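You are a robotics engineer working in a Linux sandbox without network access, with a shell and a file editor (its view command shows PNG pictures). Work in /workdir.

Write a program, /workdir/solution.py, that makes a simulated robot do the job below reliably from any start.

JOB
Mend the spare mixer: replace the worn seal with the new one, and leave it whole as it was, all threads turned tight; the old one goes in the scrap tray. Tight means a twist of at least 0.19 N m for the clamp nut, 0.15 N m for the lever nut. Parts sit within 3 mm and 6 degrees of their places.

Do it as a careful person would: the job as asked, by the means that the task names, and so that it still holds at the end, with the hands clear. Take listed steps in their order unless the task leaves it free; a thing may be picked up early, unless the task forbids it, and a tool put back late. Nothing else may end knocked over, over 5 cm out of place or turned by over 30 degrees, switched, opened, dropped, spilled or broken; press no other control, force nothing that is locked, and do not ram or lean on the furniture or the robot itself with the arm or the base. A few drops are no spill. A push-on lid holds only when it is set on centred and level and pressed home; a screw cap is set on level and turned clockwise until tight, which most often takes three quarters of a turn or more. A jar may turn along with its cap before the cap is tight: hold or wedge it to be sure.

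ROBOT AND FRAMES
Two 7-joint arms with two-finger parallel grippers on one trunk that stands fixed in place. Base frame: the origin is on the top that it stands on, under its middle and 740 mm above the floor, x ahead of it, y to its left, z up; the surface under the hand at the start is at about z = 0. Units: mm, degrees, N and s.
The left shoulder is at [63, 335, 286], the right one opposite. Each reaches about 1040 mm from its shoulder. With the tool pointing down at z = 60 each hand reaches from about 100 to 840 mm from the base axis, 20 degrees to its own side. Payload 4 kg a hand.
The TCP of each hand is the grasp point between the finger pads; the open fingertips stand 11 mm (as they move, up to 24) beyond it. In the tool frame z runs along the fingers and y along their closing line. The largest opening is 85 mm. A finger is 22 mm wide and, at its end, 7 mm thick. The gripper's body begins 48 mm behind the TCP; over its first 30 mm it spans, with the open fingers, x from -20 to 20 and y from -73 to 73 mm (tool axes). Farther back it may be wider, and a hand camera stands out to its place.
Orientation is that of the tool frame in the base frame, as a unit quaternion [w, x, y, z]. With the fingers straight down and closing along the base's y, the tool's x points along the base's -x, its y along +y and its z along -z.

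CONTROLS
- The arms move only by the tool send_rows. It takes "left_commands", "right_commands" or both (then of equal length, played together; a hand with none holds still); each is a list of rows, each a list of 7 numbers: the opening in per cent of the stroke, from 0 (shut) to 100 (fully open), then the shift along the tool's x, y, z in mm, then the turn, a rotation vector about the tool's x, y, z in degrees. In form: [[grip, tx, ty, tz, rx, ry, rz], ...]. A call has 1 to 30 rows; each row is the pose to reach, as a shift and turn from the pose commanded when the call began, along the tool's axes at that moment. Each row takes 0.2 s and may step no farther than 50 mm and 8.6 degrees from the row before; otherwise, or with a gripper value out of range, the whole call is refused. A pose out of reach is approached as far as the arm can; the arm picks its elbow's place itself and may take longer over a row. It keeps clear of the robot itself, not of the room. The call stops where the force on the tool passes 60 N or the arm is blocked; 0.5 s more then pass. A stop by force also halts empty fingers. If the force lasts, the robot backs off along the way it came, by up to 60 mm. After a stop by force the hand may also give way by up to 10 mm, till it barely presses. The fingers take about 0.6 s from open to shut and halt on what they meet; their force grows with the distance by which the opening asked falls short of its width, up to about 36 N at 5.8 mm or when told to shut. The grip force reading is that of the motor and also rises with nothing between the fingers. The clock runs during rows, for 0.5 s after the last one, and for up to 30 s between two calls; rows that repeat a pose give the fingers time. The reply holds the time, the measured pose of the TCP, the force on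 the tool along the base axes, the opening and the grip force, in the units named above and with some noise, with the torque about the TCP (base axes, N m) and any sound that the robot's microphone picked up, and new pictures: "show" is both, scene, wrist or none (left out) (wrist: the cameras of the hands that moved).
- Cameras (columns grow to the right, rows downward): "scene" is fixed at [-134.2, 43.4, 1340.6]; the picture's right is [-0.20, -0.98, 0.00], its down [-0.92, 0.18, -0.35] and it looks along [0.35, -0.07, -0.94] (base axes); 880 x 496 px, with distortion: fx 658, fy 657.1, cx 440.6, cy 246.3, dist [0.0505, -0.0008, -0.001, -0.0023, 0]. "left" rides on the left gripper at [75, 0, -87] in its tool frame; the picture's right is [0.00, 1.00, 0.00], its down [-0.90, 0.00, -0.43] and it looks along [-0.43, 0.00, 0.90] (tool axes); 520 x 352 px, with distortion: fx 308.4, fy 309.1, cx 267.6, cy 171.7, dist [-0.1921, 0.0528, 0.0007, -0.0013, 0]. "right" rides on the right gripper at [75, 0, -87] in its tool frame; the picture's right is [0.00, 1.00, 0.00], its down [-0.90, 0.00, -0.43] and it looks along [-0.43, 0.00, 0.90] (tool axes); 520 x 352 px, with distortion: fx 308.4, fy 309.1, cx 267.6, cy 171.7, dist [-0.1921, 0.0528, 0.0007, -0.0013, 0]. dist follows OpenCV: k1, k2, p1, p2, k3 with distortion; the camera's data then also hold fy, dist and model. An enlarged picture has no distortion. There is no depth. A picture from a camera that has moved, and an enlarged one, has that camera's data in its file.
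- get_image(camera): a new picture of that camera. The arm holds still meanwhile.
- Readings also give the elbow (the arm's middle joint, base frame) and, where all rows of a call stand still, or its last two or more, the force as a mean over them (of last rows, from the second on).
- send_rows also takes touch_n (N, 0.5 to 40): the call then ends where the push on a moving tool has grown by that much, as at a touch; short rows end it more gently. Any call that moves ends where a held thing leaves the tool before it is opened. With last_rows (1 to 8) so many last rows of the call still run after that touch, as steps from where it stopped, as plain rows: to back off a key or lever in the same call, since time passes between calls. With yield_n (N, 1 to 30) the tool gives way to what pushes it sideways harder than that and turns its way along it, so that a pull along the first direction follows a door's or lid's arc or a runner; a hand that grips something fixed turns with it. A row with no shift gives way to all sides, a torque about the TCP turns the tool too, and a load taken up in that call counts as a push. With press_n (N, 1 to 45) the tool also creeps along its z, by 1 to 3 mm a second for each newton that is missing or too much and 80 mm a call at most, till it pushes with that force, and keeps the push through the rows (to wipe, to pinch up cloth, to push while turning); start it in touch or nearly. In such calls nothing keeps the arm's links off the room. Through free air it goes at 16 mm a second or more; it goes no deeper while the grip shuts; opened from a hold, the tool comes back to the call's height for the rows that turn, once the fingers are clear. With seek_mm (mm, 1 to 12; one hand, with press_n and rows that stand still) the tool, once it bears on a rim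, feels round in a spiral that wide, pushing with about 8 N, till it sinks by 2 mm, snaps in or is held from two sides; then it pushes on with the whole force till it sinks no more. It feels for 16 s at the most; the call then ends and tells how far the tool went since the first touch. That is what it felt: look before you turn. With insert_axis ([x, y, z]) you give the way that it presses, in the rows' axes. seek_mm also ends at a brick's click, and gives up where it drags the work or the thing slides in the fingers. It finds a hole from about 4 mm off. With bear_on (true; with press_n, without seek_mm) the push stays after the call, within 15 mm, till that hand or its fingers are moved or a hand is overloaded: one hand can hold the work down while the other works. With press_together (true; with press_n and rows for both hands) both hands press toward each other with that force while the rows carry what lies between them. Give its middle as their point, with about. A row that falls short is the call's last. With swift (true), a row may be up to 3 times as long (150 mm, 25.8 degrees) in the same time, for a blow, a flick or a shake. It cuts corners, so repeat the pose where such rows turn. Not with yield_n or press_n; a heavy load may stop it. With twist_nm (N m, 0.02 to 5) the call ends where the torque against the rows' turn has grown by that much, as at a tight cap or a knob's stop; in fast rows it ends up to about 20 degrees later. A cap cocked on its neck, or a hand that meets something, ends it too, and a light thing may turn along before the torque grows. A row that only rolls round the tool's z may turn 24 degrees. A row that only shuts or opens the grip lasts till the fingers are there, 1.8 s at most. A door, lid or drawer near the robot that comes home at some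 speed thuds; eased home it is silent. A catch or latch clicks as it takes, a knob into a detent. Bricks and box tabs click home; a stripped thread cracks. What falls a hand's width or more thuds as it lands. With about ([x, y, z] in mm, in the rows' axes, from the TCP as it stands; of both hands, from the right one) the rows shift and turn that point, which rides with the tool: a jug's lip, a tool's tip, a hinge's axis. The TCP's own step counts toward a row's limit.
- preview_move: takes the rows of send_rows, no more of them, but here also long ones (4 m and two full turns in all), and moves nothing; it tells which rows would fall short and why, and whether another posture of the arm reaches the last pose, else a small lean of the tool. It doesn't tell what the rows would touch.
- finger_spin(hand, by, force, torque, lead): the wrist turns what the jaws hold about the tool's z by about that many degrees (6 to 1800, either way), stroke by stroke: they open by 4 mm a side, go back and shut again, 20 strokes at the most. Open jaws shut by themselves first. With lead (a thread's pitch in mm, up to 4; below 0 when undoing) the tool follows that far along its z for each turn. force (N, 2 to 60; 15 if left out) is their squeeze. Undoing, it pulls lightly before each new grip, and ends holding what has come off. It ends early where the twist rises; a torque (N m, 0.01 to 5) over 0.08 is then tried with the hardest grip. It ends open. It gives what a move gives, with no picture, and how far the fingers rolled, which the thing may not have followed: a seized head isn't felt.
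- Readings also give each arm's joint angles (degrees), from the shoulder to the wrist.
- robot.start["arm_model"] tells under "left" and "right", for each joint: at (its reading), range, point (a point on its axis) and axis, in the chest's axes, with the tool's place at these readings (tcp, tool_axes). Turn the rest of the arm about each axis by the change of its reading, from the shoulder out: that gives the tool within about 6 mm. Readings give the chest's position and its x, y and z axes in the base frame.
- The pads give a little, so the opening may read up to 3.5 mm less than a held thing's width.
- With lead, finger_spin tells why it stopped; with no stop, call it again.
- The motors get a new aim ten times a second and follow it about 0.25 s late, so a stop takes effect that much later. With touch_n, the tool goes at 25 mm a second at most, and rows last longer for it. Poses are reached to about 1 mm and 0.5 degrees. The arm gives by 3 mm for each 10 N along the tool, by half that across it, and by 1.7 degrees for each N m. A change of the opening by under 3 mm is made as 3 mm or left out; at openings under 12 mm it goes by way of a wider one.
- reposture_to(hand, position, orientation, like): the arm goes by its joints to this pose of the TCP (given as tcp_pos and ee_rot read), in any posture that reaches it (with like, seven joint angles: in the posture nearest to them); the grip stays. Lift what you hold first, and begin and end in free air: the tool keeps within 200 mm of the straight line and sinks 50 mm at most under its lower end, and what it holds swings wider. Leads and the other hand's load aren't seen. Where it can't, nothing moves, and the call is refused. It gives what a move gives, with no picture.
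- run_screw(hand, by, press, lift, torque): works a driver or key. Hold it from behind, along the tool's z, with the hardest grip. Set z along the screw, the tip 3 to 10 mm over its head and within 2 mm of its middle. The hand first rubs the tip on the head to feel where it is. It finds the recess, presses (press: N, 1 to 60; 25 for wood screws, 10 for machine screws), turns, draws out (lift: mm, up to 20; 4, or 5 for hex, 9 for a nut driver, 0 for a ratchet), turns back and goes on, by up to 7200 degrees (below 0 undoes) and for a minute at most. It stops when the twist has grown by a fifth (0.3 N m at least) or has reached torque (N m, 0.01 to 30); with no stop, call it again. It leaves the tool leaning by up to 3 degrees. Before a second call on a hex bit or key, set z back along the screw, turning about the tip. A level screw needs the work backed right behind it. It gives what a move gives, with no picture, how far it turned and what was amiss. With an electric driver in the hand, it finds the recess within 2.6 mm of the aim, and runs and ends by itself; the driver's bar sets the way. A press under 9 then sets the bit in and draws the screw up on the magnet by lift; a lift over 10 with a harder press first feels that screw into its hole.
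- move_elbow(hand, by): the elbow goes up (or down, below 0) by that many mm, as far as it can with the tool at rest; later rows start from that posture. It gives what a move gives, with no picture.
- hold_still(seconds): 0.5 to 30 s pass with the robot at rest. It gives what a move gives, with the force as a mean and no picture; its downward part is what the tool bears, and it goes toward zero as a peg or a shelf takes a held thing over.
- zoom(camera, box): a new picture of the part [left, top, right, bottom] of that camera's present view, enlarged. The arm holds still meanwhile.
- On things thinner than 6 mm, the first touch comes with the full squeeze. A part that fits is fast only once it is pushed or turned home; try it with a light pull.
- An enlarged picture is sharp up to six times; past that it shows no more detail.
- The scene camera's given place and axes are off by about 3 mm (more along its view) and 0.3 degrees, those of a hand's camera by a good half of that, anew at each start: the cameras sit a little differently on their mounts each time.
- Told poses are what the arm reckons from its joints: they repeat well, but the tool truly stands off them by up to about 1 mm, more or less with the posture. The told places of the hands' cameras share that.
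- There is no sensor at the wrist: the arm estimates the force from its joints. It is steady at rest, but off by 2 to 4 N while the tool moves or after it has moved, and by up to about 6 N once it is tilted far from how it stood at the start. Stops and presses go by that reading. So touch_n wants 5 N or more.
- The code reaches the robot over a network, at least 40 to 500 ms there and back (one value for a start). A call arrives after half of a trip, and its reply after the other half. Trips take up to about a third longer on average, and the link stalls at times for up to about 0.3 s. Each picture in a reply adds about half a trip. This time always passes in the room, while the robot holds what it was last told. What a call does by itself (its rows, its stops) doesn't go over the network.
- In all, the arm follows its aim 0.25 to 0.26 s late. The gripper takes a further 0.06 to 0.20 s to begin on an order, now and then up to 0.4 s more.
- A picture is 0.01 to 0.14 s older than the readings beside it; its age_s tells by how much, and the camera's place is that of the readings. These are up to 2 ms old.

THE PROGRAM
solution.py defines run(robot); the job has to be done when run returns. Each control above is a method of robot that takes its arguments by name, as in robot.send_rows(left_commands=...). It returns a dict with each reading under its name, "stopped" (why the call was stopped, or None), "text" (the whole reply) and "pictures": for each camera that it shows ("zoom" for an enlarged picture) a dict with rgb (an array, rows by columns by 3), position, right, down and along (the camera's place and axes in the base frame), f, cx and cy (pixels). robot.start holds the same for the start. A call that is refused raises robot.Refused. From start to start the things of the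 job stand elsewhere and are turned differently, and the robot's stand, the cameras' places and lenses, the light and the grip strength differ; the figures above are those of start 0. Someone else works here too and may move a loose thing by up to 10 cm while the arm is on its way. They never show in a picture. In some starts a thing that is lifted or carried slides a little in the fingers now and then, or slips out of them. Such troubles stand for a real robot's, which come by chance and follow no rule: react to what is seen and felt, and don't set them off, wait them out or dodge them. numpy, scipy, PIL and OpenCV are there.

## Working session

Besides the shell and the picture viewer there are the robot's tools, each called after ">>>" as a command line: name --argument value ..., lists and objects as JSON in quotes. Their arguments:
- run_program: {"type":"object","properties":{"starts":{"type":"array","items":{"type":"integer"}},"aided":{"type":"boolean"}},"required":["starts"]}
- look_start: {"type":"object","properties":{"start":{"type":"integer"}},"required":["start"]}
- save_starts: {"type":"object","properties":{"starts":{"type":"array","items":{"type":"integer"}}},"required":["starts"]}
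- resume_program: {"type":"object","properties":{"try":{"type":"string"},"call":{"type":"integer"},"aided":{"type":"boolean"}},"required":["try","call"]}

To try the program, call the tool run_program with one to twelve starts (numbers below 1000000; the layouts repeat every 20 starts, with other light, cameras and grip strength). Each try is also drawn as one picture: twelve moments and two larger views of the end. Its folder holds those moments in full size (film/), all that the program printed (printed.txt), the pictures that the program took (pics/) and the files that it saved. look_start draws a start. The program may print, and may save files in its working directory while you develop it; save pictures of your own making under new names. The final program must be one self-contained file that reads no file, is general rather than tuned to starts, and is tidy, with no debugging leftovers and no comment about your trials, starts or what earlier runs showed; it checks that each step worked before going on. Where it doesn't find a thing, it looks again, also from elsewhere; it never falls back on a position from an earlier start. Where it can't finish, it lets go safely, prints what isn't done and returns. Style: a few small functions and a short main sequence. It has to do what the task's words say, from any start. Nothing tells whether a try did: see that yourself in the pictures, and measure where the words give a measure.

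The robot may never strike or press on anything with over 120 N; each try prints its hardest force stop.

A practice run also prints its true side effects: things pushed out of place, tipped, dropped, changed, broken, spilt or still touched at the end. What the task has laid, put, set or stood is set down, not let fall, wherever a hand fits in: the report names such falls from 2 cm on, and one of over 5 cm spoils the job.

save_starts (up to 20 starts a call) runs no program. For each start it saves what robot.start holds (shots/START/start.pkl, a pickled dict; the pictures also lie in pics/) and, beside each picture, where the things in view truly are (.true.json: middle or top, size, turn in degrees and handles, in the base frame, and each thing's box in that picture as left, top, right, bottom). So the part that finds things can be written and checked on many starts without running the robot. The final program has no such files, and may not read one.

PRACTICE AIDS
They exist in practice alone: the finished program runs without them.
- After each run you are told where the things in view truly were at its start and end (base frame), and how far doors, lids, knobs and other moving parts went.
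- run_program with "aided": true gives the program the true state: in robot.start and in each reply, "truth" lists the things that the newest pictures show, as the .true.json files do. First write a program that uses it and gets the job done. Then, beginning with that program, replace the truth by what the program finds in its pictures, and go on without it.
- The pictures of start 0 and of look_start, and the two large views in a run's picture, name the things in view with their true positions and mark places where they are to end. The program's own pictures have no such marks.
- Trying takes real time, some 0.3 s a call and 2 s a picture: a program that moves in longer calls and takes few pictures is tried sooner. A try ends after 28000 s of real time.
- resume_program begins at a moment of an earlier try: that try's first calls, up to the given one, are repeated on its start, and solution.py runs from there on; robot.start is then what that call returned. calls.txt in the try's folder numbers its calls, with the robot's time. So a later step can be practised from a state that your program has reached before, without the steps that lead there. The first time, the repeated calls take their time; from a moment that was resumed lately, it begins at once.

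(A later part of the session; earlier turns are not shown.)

```bash
cd /workdir; ls -R runs/003_start2; head -c 3500 runs/003_start2/printed.txt; cat runs/003_start2/calls.txt
cat > mont.py <<'E'
import sys
from PIL import Image, ImageDraw
def mont(files,out,cols=2,scale=1.0):
    ims=[Image.open(f).convert('RGB') for f in files]
    w=max(i.width for i in ims);h=max(i.height for i in ims)
    w=int(w*scale);h=int(h*scale)
    rows=(len(ims)+cols-1)//cols
    W=Image.new('RGB',(w*cols,h*rows))
    for k,(i,f) in enumerate(zip(ims,files)):
        i=i.resize((int(i.width*scale),int(i.height*scale)),Image.LANCZOS)
        d=ImageDraw.Draw(i); d.text((3,3),'/'.join(f.split('/')[-3::2]),fill=(255,255,0))
        W.paste(i,(w*(k%cols),h*(k//cols)))
    W.save(out)
if __name__=='__main__':
    mont(sys.argv[4:],sys.argv[1],int(sys.argv[2]),float(sys.argv[3]))
E
python3 mont.py pics/a.png 2 1 $(ls runs/003_start2/pics/*zoom*.png | sed -n 2,9p)
```

```text
runs/003_start2:
calls.txt
film
film.png
pics
printed.txt
solution.py

runs/003_start2/film:
00_0s.png
01_0s.png
02_0s.png
03_0s.png
04_0s.png
05_0s.png
06_4s.png
07_4s.png
08_4s.png
09_4s.png
10_4s.png
11_4s.png

runs/003_start2/pics:
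000_left.json
000_left.png
000_right.json
000_right.png
000_scene.json
000_scene.png
001_zoom.json
001_zoom.png
002_zoom.json
002_zoom.png
003_zoom.json
003_zoom.png
004_zoom.json
004_zoom.png
005_zoom.json
005_zoom.png
006_zoom.json
006_zoom.png
007_zoom.json
007_zoom.png
008_zoom.json
008_zoom.png
009_zoom.json
009_zoom.png
/workdir/runs/003_start2 ['.link', 'solution.py', 'printed.txt', 'pics'] 3.13.15 (main, Aug  5 2026, 12:25:43) [GCC 15.3.0]
['Refused', '__class__', '__delattr__', '__dict__', '__dir__', '__doc__', '__eq__', '__firstlineno__', '__format__', '__ge__', '__getattr__', '__getattribute__', '__getstate__', '__gt__', '__hash__', '__init__', '__init_subclass__', '__le__', '__lt__', '__module__', '__ne__', '__new__', '__reduce__', '__reduce_ex__', '__repr__', '__setattr__', '__sizeof__', '__static_attributes__', '__str__', '__subclasshook__', '__weakref__', '_answer', '_n', 'start']
[{'name': 'new seal', 'centre': [217.0, 153.0, 22.0], 'size': [35.0, 35.0, 7.0], 'yaw': -83.0, 'tilt': 0, 'foot_top_z': [18.0, 25.0]}, {'name': 'mixer lever', 'centre': [296.0, -20.0, 162.0], 'size': [42.0, 109.0, 30.0], 'yaw': -90.0, 'tilt': 0, 'foot_top_z': [147.0, 177.0]}, {'name': 'chrome cover', 'centre': [329.0, -20.0, 111.0], 'size': [55.0, 55.0, 70.0], 'yaw': -90.0, 'tilt': 0, 'foot_top_z': [76.0, 146.0]}, {'name': 'lever nut', 'centre': [329.0, -20.0, 174.0], 'size': [25.0, 25.0, 15.0], 'yaw': -90.0, 'tilt': 0, 'foot_top_z': [167.0, 182.0]}, {'name': 'scrap tray', 'top': [393.0, 211.0, 4.0], 'size': [124.0, 89.0], 'yaw': -68.0}, {'name': 'glass lid', 'centre': [359.0, -190.0, 7.0], 'size': [57.0, 57.0, 14.0], 'yaw': -90.0, 'tilt': 0, 'foot_top_z': [0.0, 14.0]}, {'name': 'yellow plum jar', 'centre': [339.0, -280.0, 35.0], 'size': [58.0, 58.0, 69.0], 'yaw': -90.0, 'tilt':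 0, 'foot_top_z': [0.0, 69.0]}, {'name': 'spare mixer leaflet', 'centre': [585.0, 7.0, 133.0], 'size': [420.0, 193.0, 265.0], 'yaw': -89.0, 'tilt': 0, 'foot_top_z': [0.0, 265.0]}, {'name': 'glass lid', 'centre': [269.0, -195.0, 7.0], 'size': [57.0, 57.0, 14.0], 'yaw': -90.0, 'tilt': 0, 'foot_top_z': [0.0, 14.0]}, {'name': 'cherry jar', 'centre': [249.0, -285.0, 35.0], 'size': [58.0, 58.0, 69.0], 'yaw': -90.0, 'tilt': 0, 'foot_top_z': [0.0, 69.0]}, {'name': 'glass lid', 'centre': [429.0, -280.0, 7.0], 'size': [57.0, 57.0, 14.0], 'yaw': -90.0, 'tilt': 0, 'foot_top_z': [0.0, 14.0]}, {'name': 'yellow plum jar', 'centre': [334.0, -370.0, 35.0], 'size': [58.0, 58.0, 69.0], 'yaw': -90.0, 'tilt': 0, 'foot_top_z': [0.0, 69.0]}]
2.79 times; it has an f, cx and cy of its own {'position': array([ -83.9,  -15.1, 1004.5]), 'right': array([ 0.1559, -0.9878,  0.    ]), 'down': array([-0.9138, -0.1442, -0.3798]), 'along': array([ 0.3751,  0.0592, -0.9251]), 'f': 1797.1, 'cx': 316.4, 'cy': 681.5, 'age_s': 0.028, 'rgb': (497, 880, 3)}
5.60 times; it has an f, cx and cy of its own {'position': array([ -83.9,  -15.1, 1004.5]), 'right': array([ 0.1559, -0.9878,  0.    ]), 'down': array([-0.9138, -0.1442, -0.3798]), 'along': array([ 0.3751,  0.0592, -0.9251]), 'f': 3610.2, 'cx': 525.9, 'cy': 1369.2, 'age_s': 0.016, 'rgb': (497, 880, 3)}
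5.58 times; it has an f, cx and cy of its own {'position': array([ -83.9,  -15.1, 1004.5]), 'right': array([ 0.1559, -0.9878,  0.    ]), 'down': array([-0.9138, -0.1442, -0.3798]), 'along': array([ 0.3751,  0.0592, -0.9251]), 'f': 3600.5, 'cx': -140.4, 'cy': 1365.5, 'age_s': 0.043, 'rgb': (497, 880, 3)}
5.56 times; it has an f, cx and cy of its own {'position': array([ -83.9,  -15.1, 1004.5]), 'right': array([ 0.1559, -0.9878,  0.    ]), 'down': array([-0.9138, -0.1442, -0.3798]), 'along': array([ 0.3751,  0.0592, -0.9251]), 'f': 3587.7, 'cx': 526.1, 'cy': 1087.5, 'age_s': 0.024, 'rgb': (497, 880, 3)}
5.55 times; it has an f, cx and cy of its own {'position': array([ -83.9,  -15.1, 11 0.2 s zoom
2 0.6 s zoom
3 1.1 s zoom
4 1.4 s zoom
5 1.8 s zoom
6 2.2 s zoom
7 2.6 s zoom
8 3.0 s zoom
9 3.4 s zoom
```

View /workdir/pics/a.png

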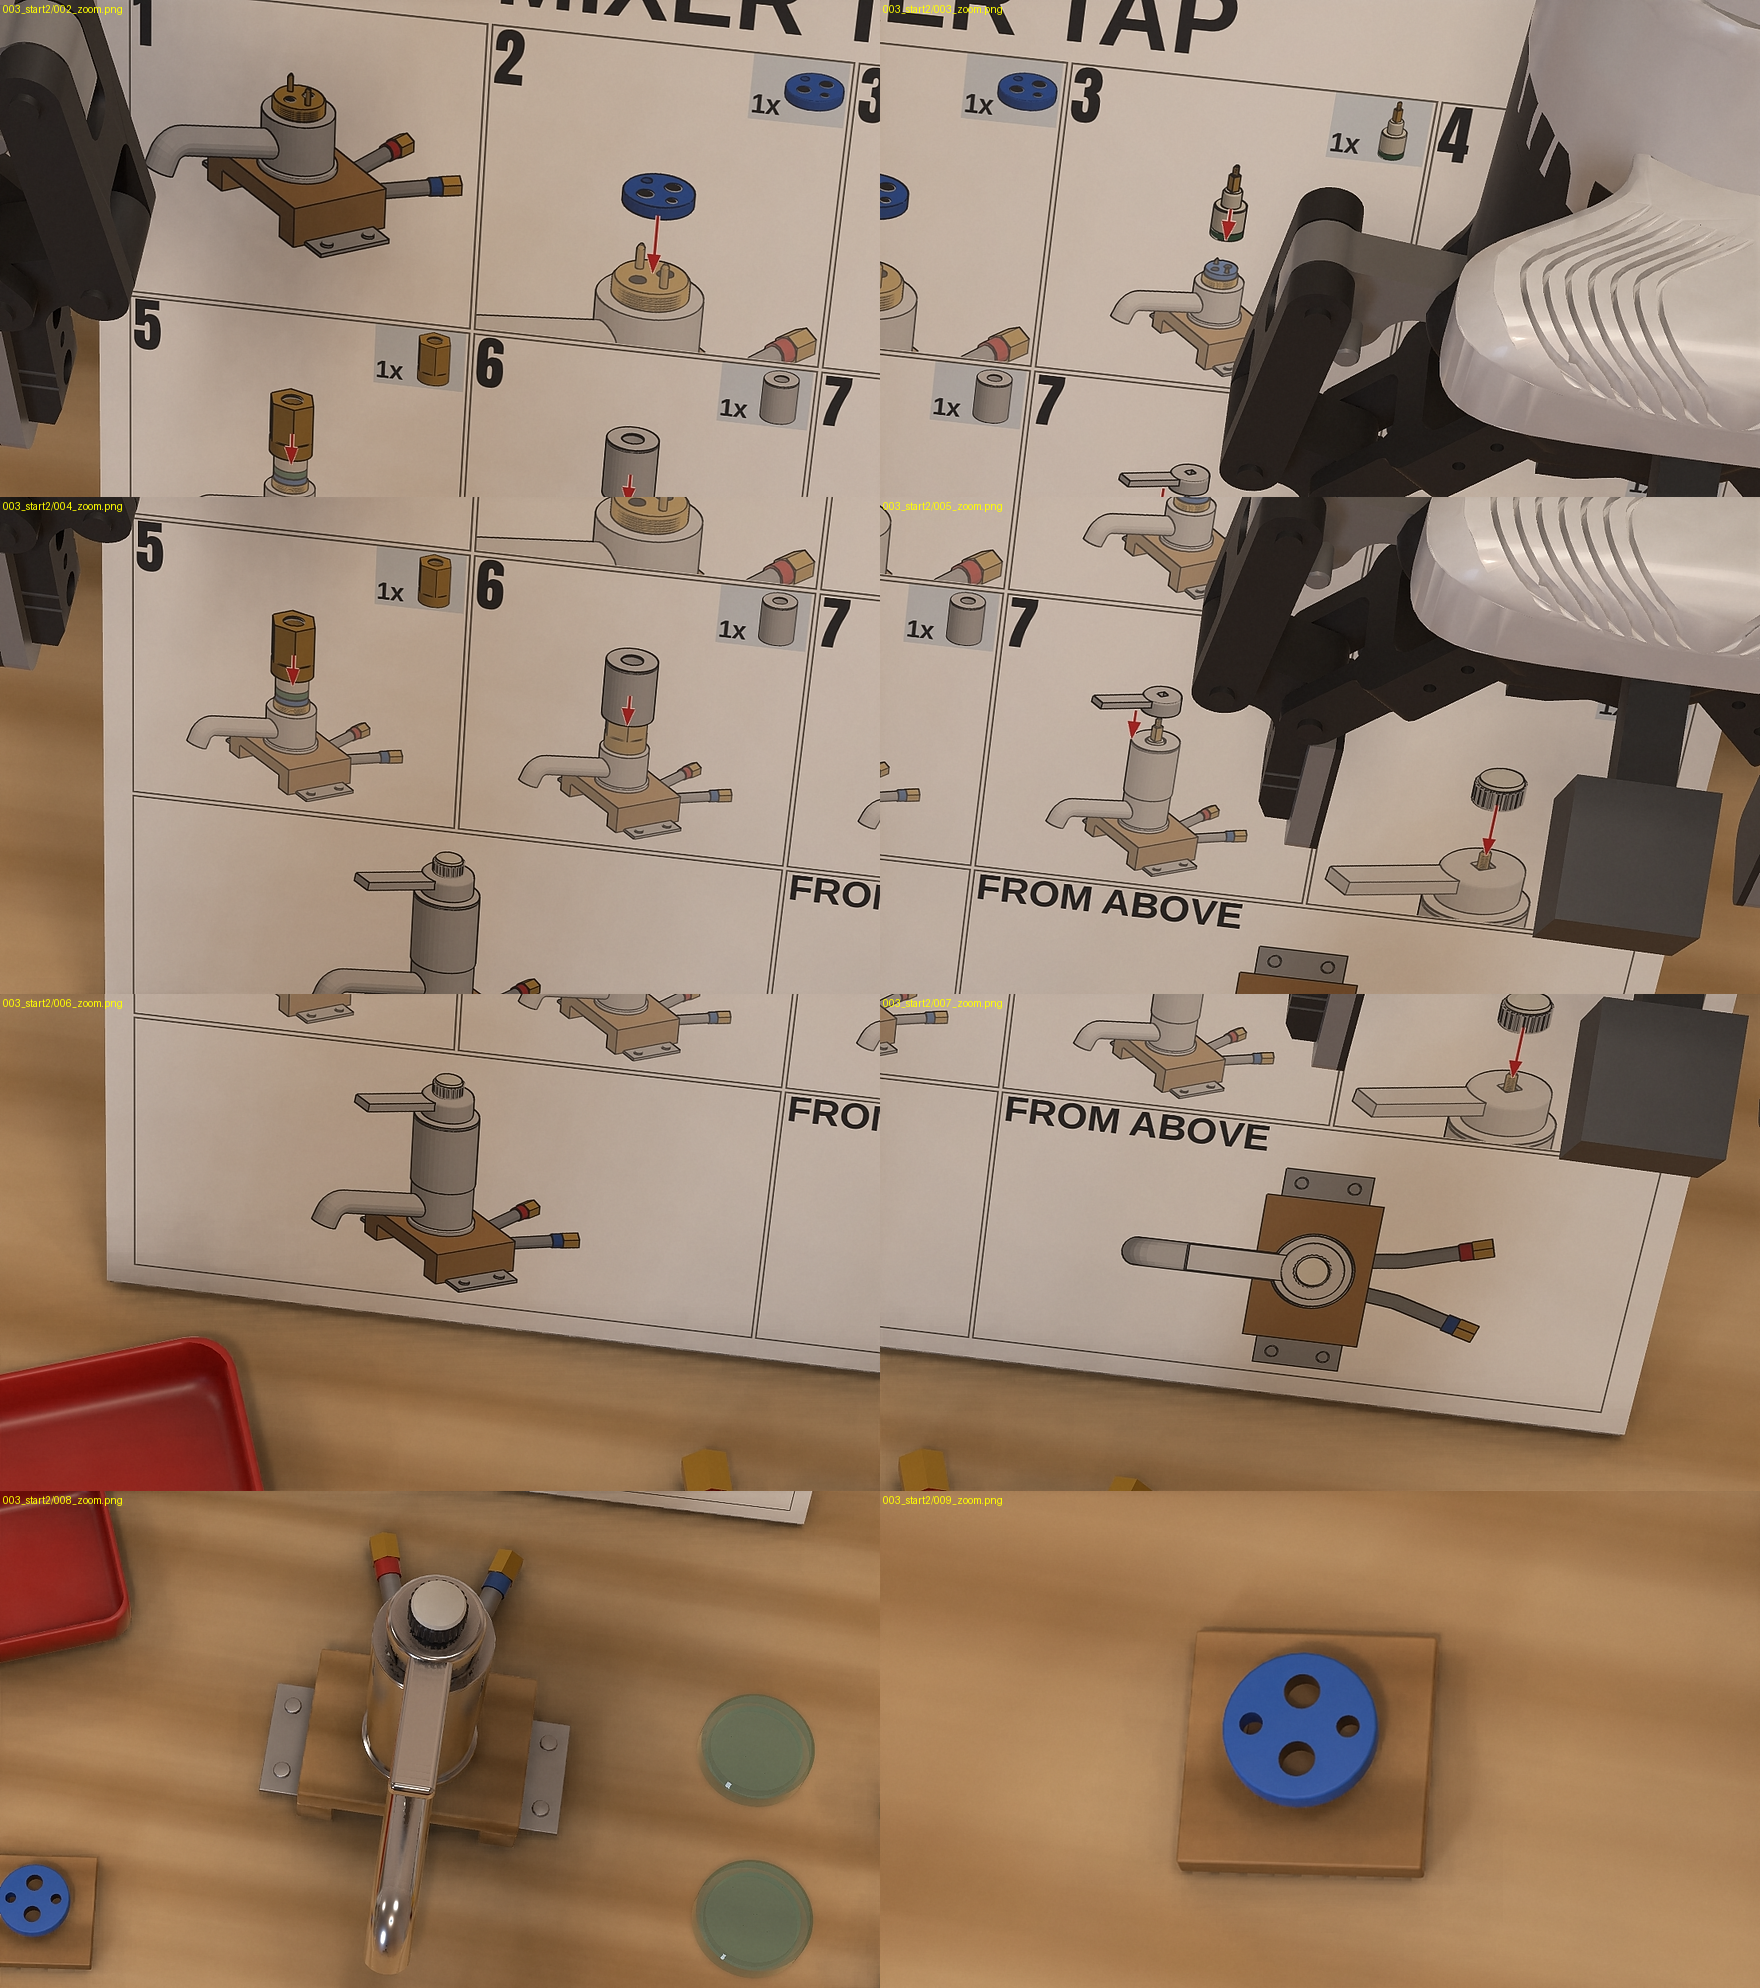

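```bash
cd /workdir; cat > solution.py <<'E'
import os,sys
def run(robot):
    for b in ([515,35,595,115],[470,50,550,130],[430,70,510,150],[530,90,610,170]):
        r=robot.zoom(camera='scene',box=[b[0]-85,b[1]-20,b[2]-85,b[3]-20])
E
```

```text
(no output)
```

>>> run_program --starts '[3]'

```text
start 3: the program ran to its end; ended at 2 s after 4 calls; force stops 0; side effects: none; picture: runs/004_start3/film.png
truly, at the start (base frame, mm): new seal middle [156.0, 6.0, 22.0], turned -71.0 degrees; mixer lever middle [246.0, -120.0, 162.0], turned -90.0 degrees; chrome cover middle [279.0, -120.0, 111.0], turned -90.0 degrees; lever nut middle [279.0, -120.0, 174.0], turned -90.0 degrees; scrap tray top [345.0, 117.0, 4.0], turned -87.0 degrees; scrap tray middle [345.0, 117.0, 13.0], turned -87.0 degrees; spare mixer leaflet middle [540.0, -127.0, 133.0], turned -88.0 degrees; yellow plum jar middle [289.0, -380.0, 35.0], turned -90.0 degrees; glass lid middle [309.0, -290.0, 7.0], turned -90.0 degrees; seal stand middle [156.0, 6.0, 9.0], turned 109.0 degrees; glass lid middle [219.0, -295.0, 7.0], turned -90.0 degrees; cherry jar middle [199.0, -385.0, 35.0], turned -90.0 degrees
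truly, at the end (base frame, mm): new seal middle [156.0, 6.0, 22.0], turned -71.0 degrees; mixer lever middle [246.0, -120.0, 162.0], turned -90.0 degrees; chrome cover middle [279.0, -120.0, 111.0], turned -90.0 degrees; lever nut middle [279.0, -120.0, 174.0], turned -90.0 degrees; scrap tray top [345.0, 117.0, 4.0], turned -87.0 degrees; scrap tray middle [345.0, 117.0, 13.0], turned -87.0 degrees; spare mixer leaflet middle [540.0, -127.0, 133.0], turned -88.0 degrees; yellow plum jar middle [289.0, -380.0, 35.0], turned -90.0 degrees; glass lid middle [309.0, -290.0, 7.0], turned -90.0 degrees; seal stand middle [156.0, 6.0, 9.0], turned 109.0 degrees; glass lid middle [219.0, -295.0, 7.0], turned -90.0 degrees; cherry jar middle [199.0, -385.0, 35.0], turned -90.0 degrees
```

```bash
cd /workdir; python3 mont.py pics/a.png 2 1 $(ls runs/004_start3/pics/*zoom*.png)
```

```text
(no output)
```

View /workdir/pics/a.png

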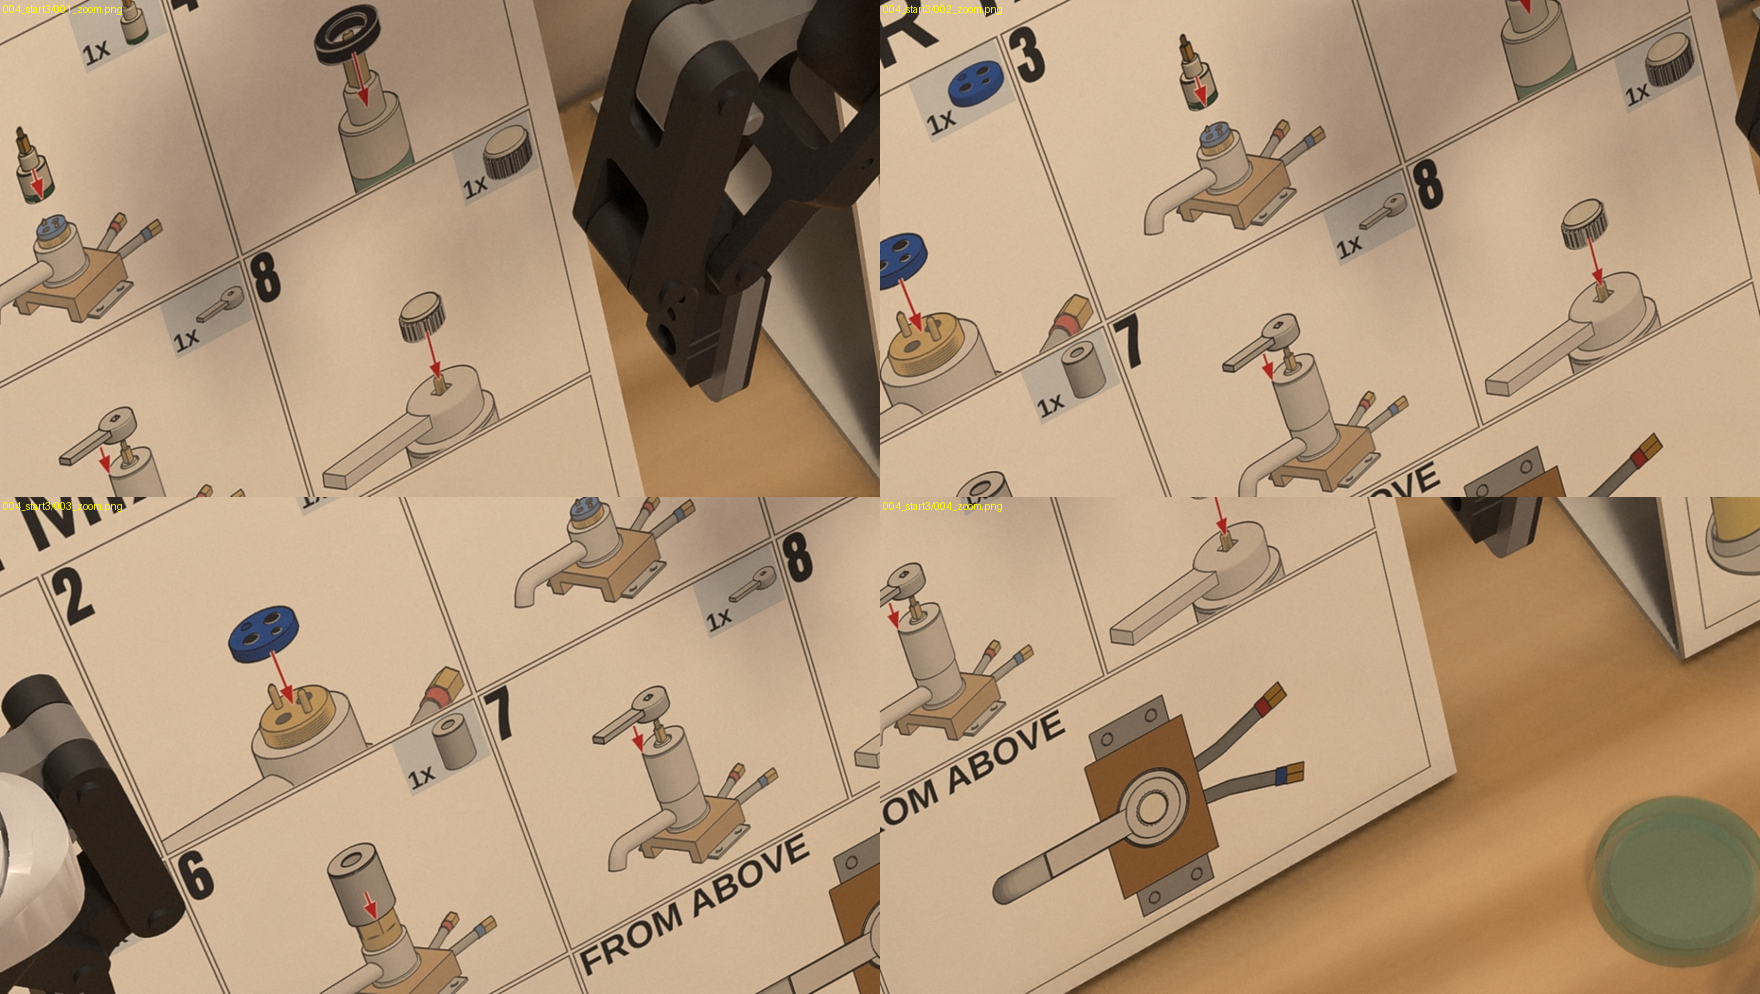

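```bash
cd /workdir; python3 - <<'E'
import pickle,numpy as np
from scipy.spatial.transform import Rotation as Ro
np.set_printoptions(precision=3,suppress=True,linewidth=200)
for s in range(20):
    d=pickle.load(open(f'shots/{s}/start.pkl','rb'))
    o=[]
    for h in('left','right'):
        p=d['pictures'][h];q=d[h+'_ee_rot'];R=Ro.from_quat([*q[1:],q[0]]).as_matrix()
        o+= [R.T@(p['position']-d[h+'_tcp_pos']),R.T@p['along'],p['f'],p['rgb'].shape[:2]]
    print(s,*o[:4],p['dist'][:2],d['left_joint angles'],d['right_joint angles'][6])
E
mkdir -p dev; cat > dev/lib.py <<'E'
import numpy as np, cv2, json, pickle
from scipy.spatial.transform import Rotation as Ro
np.set_printoptions(precision=2,suppress=True,linewidth=200)
DOWN=np.diag([-1.,1,-1])
def Rz(a): return Ro.from_euler('z',a,degrees=True).as_matrix()
def down(yaw=0,tilt=0): return Rz(yaw)@DOWN@Ro.from_euler('y',tilt,degrees=True).as_matrix()
class Arm:
    def __init__(s,robot,hand):
        s.r=robot;s.h=hand;s.last=robot.start;s.grip=min(100,robot.start.get(hand+'_opening',85)/0.85)
    def upd(s,r):
        if s.h+'_tcp_pos' in r: s.last=r
        return r
    @property
    def p(s): return np.array(s.last[s.h+'_tcp_pos'],float)
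    @property
    def R(s):
        q=s.last[s.h+'_ee_rot'];return Ro.from_quat([*q[1:],q[0]]).as_matrix()
    @property
    def yaw(s):
        x=-s.R[:,0];return np.degrees(np.arctan2(x[1],x[0]))
    def st(s,tag=''):
        L=s.last;h=s.h
        print(f"[{s.r._n}] {tag} t={L['time_s']} p={s.p} yaw={s.yaw:.1f} z={s.R[:,2]} F={L[h+'_ft_force']} M={L[h+'_moment']} open={L[h+'_opening']} gf={L[h+'_finger_force']} j={L[h+'_joint angles']} stop={L['stopped']}")
    def rows(s,rows,**k):
        k.setdefault('show','none')
        return s.upd(s.r.send_rows(**{s.h+'_commands':[[float(v) for v in r] for r in rows]},**k))
    def go(s,p=None,R=None,grip=None,step=35,**k):
        if grip is not None: s.grip=grip
        p=s.p if p is None else np.array(p,float); R=s.R if R is None else R
        while True:
            d=s.R.T@(p-s.p);w=Ro.from_matrix(s.R.T@R).as_rotvec(degrees=True)
            n=int(max(1,np.ceil(np.linalg.norm(d)/step),np.ceil(np.linalg.norm(w)/8)))
            m=min(n,30)
            r=s.rows([[s.grip,*(d*i/n),*(w*i/n)] for i in range(1,m+1)],**k)
            if n==m or r['stopped']: return r
    def setgrip(s,g,**k):
        s.grip=g
        return s.rows([[g,0,0,0,0,0,0]]*2,**k)
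    def call(s,name,**k):
        r=s.upd(getattr(s.r,name)(hand=s.h,**k));return r
    def pic(s): return s.r.get_image(camera=s.h)
    def zoom(s,box): return s.r.zoom(camera=s.h,box=box)
def truth(r,name):
    for t in r.get('truth') or []:
        if t['name']==name and 'centre' in t: return t
def ptruth(r,skip=('glass','jar','leaflet','rack')):
    for t in r.get('truth') or []:
        if not any(k in t['name'] for k in skip): print('   ',{k:v for k,v in t.items() if k!='box'})
def project(pic,P):
    P=np.atleast_2d(P)-pic['position']
    x=P@pic['right']/(P@pic['along']);y=P@pic['down']/(P@pic['along'])
    if 'dist' in pic:
        k1,k2,p1,p2,k3=pic['dist'];r2=x*x+y*y;g=1+k1*r2+k2*r2**2+k3*r2**3
        x,y=x*g+2*p1*x*y+p2*(r2+2*x*x),y*g+p1*(r2+2*y*y)+2*p2*x*y
    return np.c_[pic['cx']+pic['f']*x,pic['cy']+pic.get('fy',pic['f'])*y]
def zoom_at(robot,cam,P,half):
    pic=robot.get_image(camera=cam)['pictures'][cam]
    u,v=project(pic,P)[0];d=np.linalg.norm(np.array(P)-pic['position']);h=half*pic['f']/d
    H,W=pic['rgb'].shape[:2]
    return robot.zoom(camera=cam,box=[int(max(0,u-h*W/H)),int(max(0,v-h)),int(min(W,u+h*W/H)),int(min(H,v+h))])
E
cat > solution.py <<'E'
import sys; sys.path.insert(0,'/workdir/dev')
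from lib import *
def run(robot):
    L=Arm(robot,'left');R=Arm(robot,'right')
    c=np.array(truth(robot.start,'lever nut')['centre'])
    R.go([300,-450,400]);R.st()
    L.go([c[0],c[1],300],down(0),100);L.st()
    L.go([c[0],c[1],220],down(0));L.st()
    r=L.pic();print(r['text']);ptruth(r)
    zoom_at(robot,'left',c,40)
    L.go([c[0],c[1],186]);L.st()
    L.pic()
    r=L.setgrip(0);L.st();print(r['text'])
    L.pic()
    r=L.call('finger_spin',by=-1800,lead=-1,torque=0.5);L.st();print(r['text'])
    r=L.pic();ptruth(r)
E
```

```text
0 [ 74.5  -1.  -88.4] [-0.43   0.     0.903] 308.4 (352, 520) [-0.192  0.053] [29.8, 24.8, -8.7, 52.4, 3.7, 103.0, 143.2] 148.7
1 [ 76.    0.5 -88. ] [-0.431  0.002  0.902] 308.4 (352, 520) [-0.192  0.053] [26.6, -2.6, -0.3, 87.8, 0.0, 94.8, 153.1] 145.2
2 [ 75.8  -0.5 -87.9] [-0.429 -0.001  0.903] 308.4 (352, 520) [-0.192  0.053] [23.2, -1.3, -4.0, 79.9, -0.1, 101.5, 152.7] 142.0
3 [ 74.077  -0.276 -88.053] [-0.43  -0.001  0.903] 308.4 (352, 520) [-0.192  0.053] [22.6, 11.2, -19.3, 82.9, 3.7, 86.6, 138.2] 141.0
4 [ 75.4  -0.8 -87.8] [-0.43  -0.001  0.903] 308.4 (352, 520) [-0.192  0.053] [19.0, 34.7, -20.8, 50.7, 11.7, 96.3, 145.0] 144.8
5 [ 74.2     0.924 -88.002] [-0.431  0.001  0.902] 308.4 (352, 520) [-0.192  0.053] [23.0, 11.8, -19.7, 81.3, 3.9, 87.5, 137.6] 131.6
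6 [ 73.824   0.024 -88.348] [-0.43   0.     0.903] 308.4 (352, 520) [-0.192  0.053] [18.0, 10.4, -23.8, 81.0, 4.4, 89.4, 138.4] 148.5
7 [ 76.      0.052 -88.1  ] [-0.431 -0.     0.902] 308.4 (352, 520) [-0.192  0.053] [42.5, 10.6, 5.5, 73.4, -1.0, 96.0, 142.7] 143.6
8 [ 75.002  -1.05  -88.1  ] [-0.43  -0.001  0.903] 308.4 (352, 520) [-0.192  0.053] [40.9, 11.3, 2.6, 73.3, -0.5, 95.4, 141.6] 139.7
9 [ 74.721   1.35  -88.15 ] [-0.429 -0.     0.903] 308.4 (352, 520) [-0.192  0.053] [15.7, 8.2, -23.5, 83.4, 3.3, 89.0, 140.9] 151.2
10 [ 75.4   1.1 -87.9] [-0.429 -0.001  0.903] 308.4 (352, 520) [-0.192  0.053] [51.0, 28.9, 0.5, 39.4, -0.3, 111.7, 129.4] -147.4
11 [ 73.5     0.047 -88.3  ] [-0.431 -0.001  0.903] 308.4 (352, 520) [-0.192  0.053] [47.3, 20.4, 3.5, 55.2, -1.3, 104.5, 135.6] 131.2
12 [ 74.025  -0.652 -88.548] [-0.429 -0.     0.903] 308.4 (352, 520) [-0.192  0.053] [28.0, 12.8, -15.0, 79.9, 3.3, 87.7, 137.1] 133.0
13 [ 75.9  -0.3 -88.1] [-0.43  -0.     0.903] 308.4 (352, 520) [-0.192  0.053] [13.3, 6.3, -23.3, 86.9, 2.5, 87.3, 143.4] 146.2
14 [ 76.225  -0.447 -88.153] [-0.429 -0.002  0.903] 308.4 (352, 520) [-0.192  0.053] [13.3, 6.6, -23.8, 86.5, 2.7, 87.3, 142.9] 147.4
15 [ 74.702  -0.851 -88.2  ] [-0.431 -0.001  0.902] 308.4 (352, 520) [-0.192  0.053] [21.8, 10.6, -19.7, 80.2, 3.6, 89.8, 138.7] 134.6
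16 [ 75.777  -1.    -88.349] [-0.431 -0.001  0.902] 308.4 (352, 520) [-0.192  0.053] [26.6, -0.1, -2.6, 89.3, -0.1, 90.8, 150.8] 141.6
17 [ 73.801  -0.376 -88.101] [-0.428 -0.001  0.904] 308.4 (352, 520) [-0.192  0.053] [29.7, -0.3, 0.9, 83.4, 0.0, 97.0, 151.2] 144.7
18 [ 75.203  -1.35  -88.2  ] [-0.429 -0.001  0.903] 308.4 (352, 520) [-0.192  0.053] [-12.5, 19.7, -52.7, 81.5, 15.5, 86.4, 140.4] 132.1
19 [ 74.201  -0.552 -88.1  ] [-0.431  0.001  0.902] 308.4 (352, 520) [-0.192  0.053] [38.1, 36.4, -15.5, 45.3, 9.2, 99.3, 130.8] 134.2
```

>>> run_program --starts '[0]' --aided true

```text
start 0: the program ran to its end; ended at 72 s after 12 calls; force stops 0; side effects: none; picture: runs/005_start0/film.png
truly, at the start (base frame, mm): new seal middle [215.0, 46.0, 22.0], turned -119.0 degrees; mixer lever middle [246.0, -120.0, 162.0], turned -90.0 degrees; chrome cover middle [279.0, -120.0, 111.0], turned -90.0 degrees; lever nut middle [279.0, -120.0, 174.0], turned -90.0 degrees; scrap tray top [349.0, 111.0, 4.0], turned -105.0 degrees; spare mixer leaflet middle [538.0, -109.0, 133.0], turned -91.0 degrees; glass lid middle [309.0, -290.0, 7.0], turned -90.0 degrees; yellow plum jar middle [289.0, -380.0, 35.0], turned -90.0 degrees; glass lid middle [379.0, -380.0, 7.0], turned -90.0 degrees; glass lid middle [219.0, -295.0, 7.0], turned -90.0 degrees; cherry jar middle [199.0, -385.0, 35.0], turned -90.0 degrees; yellow plum jar middle [284.0, -470.0, 35.0], turned -90.0 degrees; glass lid middle [374.0, -475.0, 7.0], turned -90.0 degrees; scrap tray middle [349.0, 111.0, 13.0], turned -105.0 degrees
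truly, at the end (base frame, mm): mixer lever middle [245.0, -121.0, 161.0], turned -86.0 degrees; chrome cover middle [279.0, -120.0, 111.0], turned -90.0 degrees; lever nut middle [279.0, -119.0, 177.0], turned 39.0 degrees; scrap tray top [349.0, 111.0, 4.0], turned -105.0 degrees; glass lid middle [309.0, -290.0, 7.0], turned -90.0 degrees; glass lid middle [219.0, -295.0, 7.0], turned -90.0 degrees; spare mixer leaflet middle [538.0, -109.0, 133.0], turned -91.0 degrees; scrap tray middle [349.0, 111.0, 13.0], turned -105.0 degrees; yellow plum jar middle [289.0, -380.0, 35.0], turned -90.0 degrees; cherry jar middle [199.0, -385.0, 35.0], turned -90.0 degrees; glass lid middle [379.0, -380.0, 7.0], turned -90.0 degrees; yellow plum jar middle [284.0, -470.0, 35.0], turned -90.0 degrees; cherry jar middle [194.0, -475.0, 35.0], turned -90.0 degrees; glass lid middle [374.0, -475.0, 7.0], turned -90.0 degrees; preserving rack middle [289.0, -640.0, 15.0], turned -90.0 degrees; preserving leaflet middle [546.0, -640.0, 133.0], turned -90.0 degrees
joint angles: [55.6, 32.6, -13.4, 85.1, 8.1, 63.1, 109.3]
left_elbow: [192.0, 147.1, 641.0]
right_tcp_pos: [299.1, -450.0, 400.4]
right_ee_rot: [0.0, 0.0, 1.0, 0.0]
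right_ft_force: [1.3, 1.1, 0.5]
right_mean force: [1.26, 1.11, 0.53]
right_moment: [-0.11, 0.21, -0.04]
right_opening: 85.2
right_finger_force: 0.0
right_joint angles: [-100.5, 32.1, -118.7, 94.0, 28.3, 101.3, 163.7]
right_elbow: [6.2, -542.2, 645.0]
left joints allow a turn about the tool's z of: [110.0, -340.0]
chest position: [-0.1, 0.1, 285.9]
chest axes: [[1.0, 0.0, 0.0001], [0.0, 1.0, 0.0], [-0.0001, 0.0, 1.0]]
[12]  t=72.2 p=[ 279.3 -119.   194.8] yaw=-50.3 z=[ 0.01 -0.01 -1.  ] F=[0.6, -0.6, 0.5] M=[0.05, 0.24, -0.14] open=38.4 gf=0.1 j=[91.6, 36.2, 46.2, 87.1, -27.3, 67.9, -170.5] stop=None
time_s: 72.2
left_tcp_pos: [279.3, -119.0, 194.8]
left_ee_rot: [0.005, 0.425, 0.905, -0.001]
left_ft_force: [0.6, -0.6, 0.5]
left_mean force: [0.63, -0.69, 0.3]
left_moment: [0.05, 0.24, -0.14]
left_opening: 38.4
left_finger_force: 0.1
left_joint angles: [91.6, 36.2, 46.2, 87.1, -27.3, 67.9, -170.5]
left_elbow: [59.9, 77.9, 623.0]
right_tcp_pos: [299.2, -450.0, 400.3]
right_ee_rot: [0.0, 0.0, 1.0, 0.0]
right_ft_force: [1.2, 1.3, 0.6]
right_mean force: [1.15, 1.31, 0.6]
right_moment: [-0.12, 0.2, -0.05]
right_opening: 85.2
right_finger_force: 0.1
right_joint angles: [-100.4, 32.1, -118.7, 94.0, 28.4, 101.3, 163.6]
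right_elbow: [6.3, -542.9, 644.9]
chest position: [-0.1, 0.1, 285.9]
chest axes: [[1.0, 0.0, 0.0], [0.0, 1.0, 0.0], [0.0, 0.0, 1.0]]
fingers rolled: -850.0
strokes: 5
    {'name': 'new seal', 'centre': [215.0, 46.0, 22.0], 'size': [35.0, 35.0, 7.0], 'yaw': -119.0, 'tilt': 0, 'foot_top_z': [18.0, 25.0]}
    {'name': 'mixer lever', 'centre': [245.0, -121.0, 161.0], 'size': [42.0, 109.0, 30.0], 'yaw': -86.0, 'tilt': 3, 'foot_top_z': [143.0, 179.0]}
    {'name': 'chrome cover', 'centre': [279.0, -120.0, 111.0], 'size': [55.0, 55.0, 70.0], 'yaw': -90.0, 'tilt': 0, 'foot_top_z': [76.0, 146.0]}
    {'name': 'lever nut', 'centre': [279.0, -119.0, 177.0], 'size': [25.0, 25.0, 15.0], 'yaw': 39.0, 'tilt': 0, 'foot_top_z': [169.0, 184.0]}
    {'name': 'scrap tray', 'top': [349.0, 111.0, 4.0], 'size': [124.0, 89.0], 'yaw': -105.0}
    {'name': 'seal stand', 'centre': [215.0, 46.0, 9.0], 'size': [56.0, 56.0, 18.0], 'yaw': 61.0, 'tilt': 0, 'foot_top_z': [0.0, 18.0]}
    {'name': 'scrap tray', 'centre': [349.0, 111.0, 13.0], 'size': [130.0, 95.0, 26.0], 'yaw': -105.0, 'tilt': 0, 'foot_top_z': [0.0, 26.0]}
```

```bash
cd /workdir; cat > dev/p.sh <<'E'
#!/bin/bash
# print the latest (or given) run's log without raw reply lines
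d=${1:-$(ls -d /workdir/runs/* | tail -1)}
grep -vE '^(left_|right_|chest|time_s)' $d/printed.txt | cut -c1-${W:-260}
E
chmod +x dev/p.sh; dev/p.sh | grep -v "'name'"; cat runs/005_start0/calls.txt; ls runs/005_start0/pics/*.png; python3 mont.py pics/a.png 3 1 $(ls runs/005_start0/pics/*.png | tail -n +4)
```

```text
[2]  t=2.4 p=[ 298.9 -450.4  400.4] yaw=-0.0 z=[ 0.  0. -1.] F=[1.3, 1.1, 0.5] M=[-0.1, 0.21, -0.04] open=85.2 gf=0.1 j=[-100.6, 32.2, -118.8, 94.0, 28.3, 101.3, 163.7] stop=None
[3]  t=4.9 p=[ 279.2 -120.4  299.8] yaw=-0.0 z=[ 0.  0. -1.] F=[-0.5, 0.4, 0.1] M=[0.04, 0.02, 0.12] open=85.2 gf=0.0 j=[55.2, 27.9, -14.9, 72.0, 7.0, 80.9, 110.5] stop=None
[4]  t=6.1 p=[ 278.9 -119.   219.6] yaw=-0.0 z=[ 0.  0. -1.] F=[-2.4, -0.1, 0.6] M=[-0.05, -0.27, 0.06] open=85.2 gf=0.1 j=[55.6, 30.9, -13.4, 82.4, 7.4, 67.7, 110.0] stop=None
taken
[8]  t=7.4 p=[ 279.6 -121.2  187.4] yaw=-0.0 z=[ 0.  0. -1.] F=[-1.4, 0.4, 0.0] M=[-0.01, -0.1, -0.03] open=85.2 gf=0.1 j=[55.7, 32.9, -13.4, 85.3, 8.2, 62.7, 109.3] stop=None
[10]  t=9.1 p=[ 280.  -120.7  190.9] yaw=0.1 z=[ 0. -0. -1.] F=[-0.1, 0.9, 6.8] M=[0.15, 0.11, 0.09] open=25.2 gf=36.0 j=[55.6, 32.6, -13.4, 85.1, 8.1, 63.1, 109.3] stop=None
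left joints allow a turn about the tool's z of: [110.0, -340.0]
[12]  t=72.2 p=[ 279.3 -119.   194.8] yaw=-50.3 z=[ 0.01 -0.01 -1.  ] F=[0.6, -0.6, 0.5] M=[0.05, 0.24, -0.14] open=38.4 gf=0.1 j=[91.6, 36.2, 46.2, 87.1, -27.3, 67.9, -170.5] stop=None
fingers rolled: -850.0
strokes: 5
1 2.4 s send_rows
2 4.9 s send_rows
3 6.1 s send_rows
4 6.2 s get_image
5 6.3 s get_image
6 6.4 s zoom
7 7.4 s send_rows
8 7.5 s get_image
9 9.1 s send_rows
10 9.2 s get_image
11 72.2 s finger_spin
12 72.2 s get_image
runs/005_start0/pics/000_left.png
runs/005_start0/pics/000_right.png
runs/005_start0/pics/000_scene.png
runs/005_start0/pics/005_left.png
runs/005_start0/pics/006_left.png
runs/005_start0/pics/007_zoom.png
runs/005_start0/pics/009_left.png
runs/005_start0/pics/011_left.png
runs/005_start0/pics/014_left.png
```

View /workdir/pics/a.png

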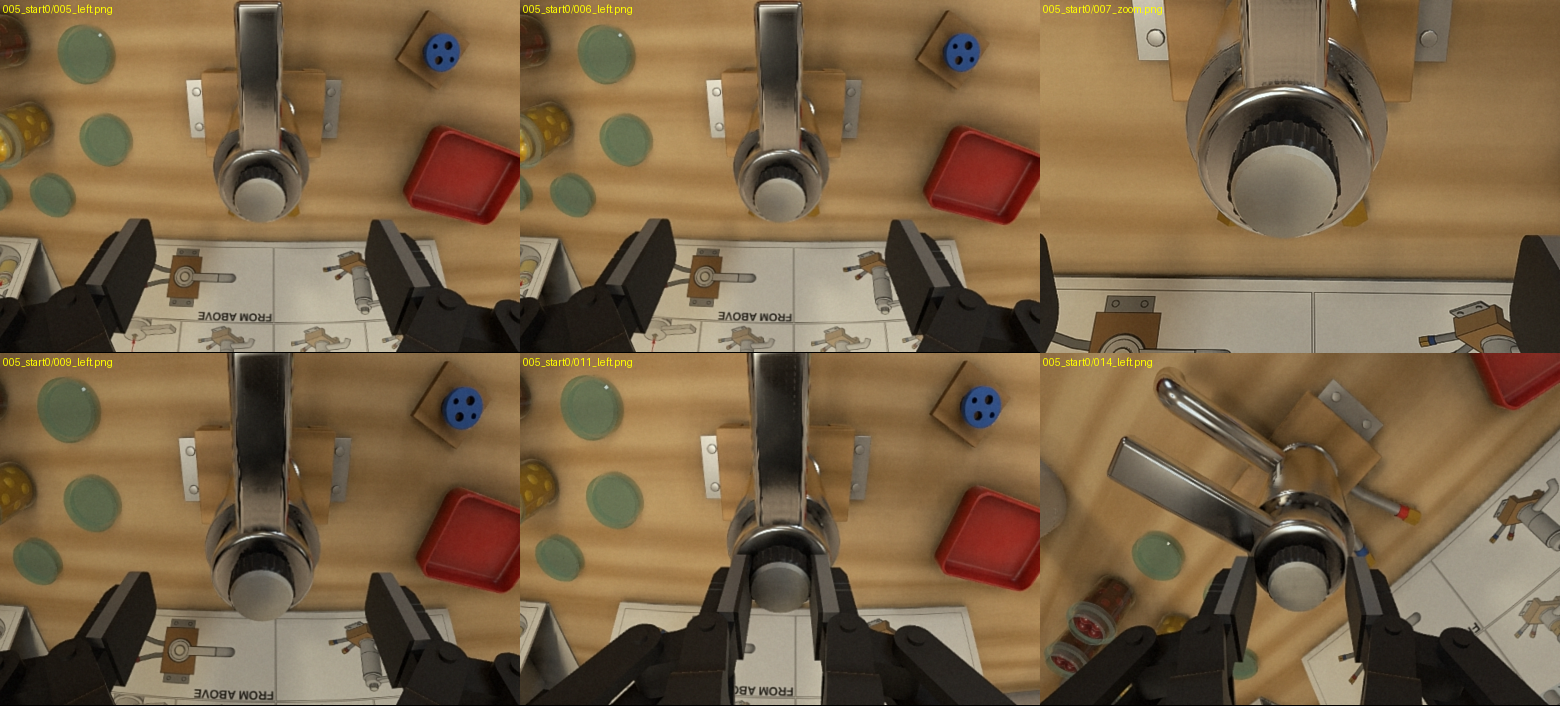

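```bash
cd /workdir; grep -n -vE '^(right_|chest)' runs/005_start0/printed.txt | grep -v "'name'" | tail -32 | cut -c1-200; ls -la runs/005_start0 runs/005_start0/.link 2>/dev/null
```

```text
1:[2]  t=2.4 p=[ 298.9 -450.4  400.4] yaw=-0.0 z=[ 0.  0. -1.] F=[1.3, 1.1, 0.5] M=[-0.1, 0.21, -0.04] open=85.2 gf=0.1 j=[-100.6, 32.2, -118.8, 94.0, 28.3, 101.3, 163.7] stop=None
2:[3]  t=4.9 p=[ 279.2 -120.4  299.8] yaw=-0.0 z=[ 0.  0. -1.] F=[-0.5, 0.4, 0.1] M=[0.04, 0.02, 0.12] open=85.2 gf=0.0 j=[55.2, 27.9, -14.9, 72.0, 7.0, 80.9, 110.5] stop=None
3:[4]  t=6.1 p=[ 278.9 -119.   219.6] yaw=-0.0 z=[ 0.  0. -1.] F=[-2.4, -0.1, 0.6] M=[-0.05, -0.27, 0.06] open=85.2 gf=0.1 j=[55.6, 30.9, -13.4, 82.4, 7.4, 67.7, 110.0] stop=None
4:taken
12:[8]  t=7.4 p=[ 279.6 -121.2  187.4] yaw=-0.0 z=[ 0.  0. -1.] F=[-1.4, 0.4, 0.0] M=[-0.01, -0.1, -0.03] open=85.2 gf=0.1 j=[55.7, 32.9, -13.4, 85.3, 8.2, 62.7, 109.3] stop=None
13:[10]  t=9.1 p=[ 280.  -120.7  190.9] yaw=0.1 z=[ 0. -0. -1.] F=[-0.1, 0.9, 6.8] M=[0.15, 0.11, 0.09] open=25.2 gf=36.0 j=[55.6, 32.6, -13.4, 85.1, 8.1, 63.1, 109.3] stop=None
14:time_s: 9.1
15:left_tcp_pos: [280.0, -120.7, 190.9]
16:left_ee_rot: [0.001, -0.001, 1.0, -0.001]
17:left_ft_force: [-0.1, 0.9, 6.8]
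18:left_mean force: [-0.98, 0.85, 3.92]
19:left_moment: [0.15, 0.11, 0.09]
20:left_opening: 25.2
21:left_finger_force: 36.0
22:left_joint angles: [55.6, 32.6, -13.4, 85.1, 8.1, 63.1, 109.3]
23:left_elbow: [192.0, 147.1, 641.0]
33:left joints allow a turn about the tool's z of: [110.0, -340.0]
36:[12]  t=72.2 p=[ 279.3 -119.   194.8] yaw=-50.3 z=[ 0.01 -0.01 -1.  ] F=[0.6, -0.6, 0.5] M=[0.05, 0.24, -0.14] open=38.4 gf=0.1 j=[91.6, 36.2, 46.2, 87.1, -27.3, 67.9, -170.5] stop=None
37:time_s: 72.2
38:left_tcp_pos: [279.3, -119.0, 194.8]
39:left_ee_rot: [0.005, 0.425, 0.905, -0.001]
40:left_ft_force: [0.6, -0.6, 0.5]
41:left_mean force: [0.63, -0.69, 0.3]
42:left_moment: [0.05, 0.24, -0.14]
43:left_opening: 38.4
44:left_finger_force: 0.1
45:left_joint angles: [91.6, 36.2, 46.2, 87.1, -27.3, 67.9, -170.5]
46:left_elbow: [59.9, 77.9, 623.0]
58:fingers rolled: -850.0
59:strokes: 5
runs/005_start0:
total 1140
drwxr-xr-x 4 agent agent    4096 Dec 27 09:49 .
drwxr-xr-x 6 agent agent    4096 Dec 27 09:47 ..
-rw-r--r-- 1 agent agent     218 Jan  1  1970 calls.txt
drwxr-xr-x 2 agent agent    4096 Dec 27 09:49 film
-rw-r--r-- 1 agent agent 1133909 Jan  1  1970 film.png
drwxr-xr-x 2 agent agent    4096 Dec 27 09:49 pics
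-rw-r--r-- 1 agent agent    4568 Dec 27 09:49 printed.txt
-rw-r--r-- 1 agent agent     576 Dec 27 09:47 solution.py
```

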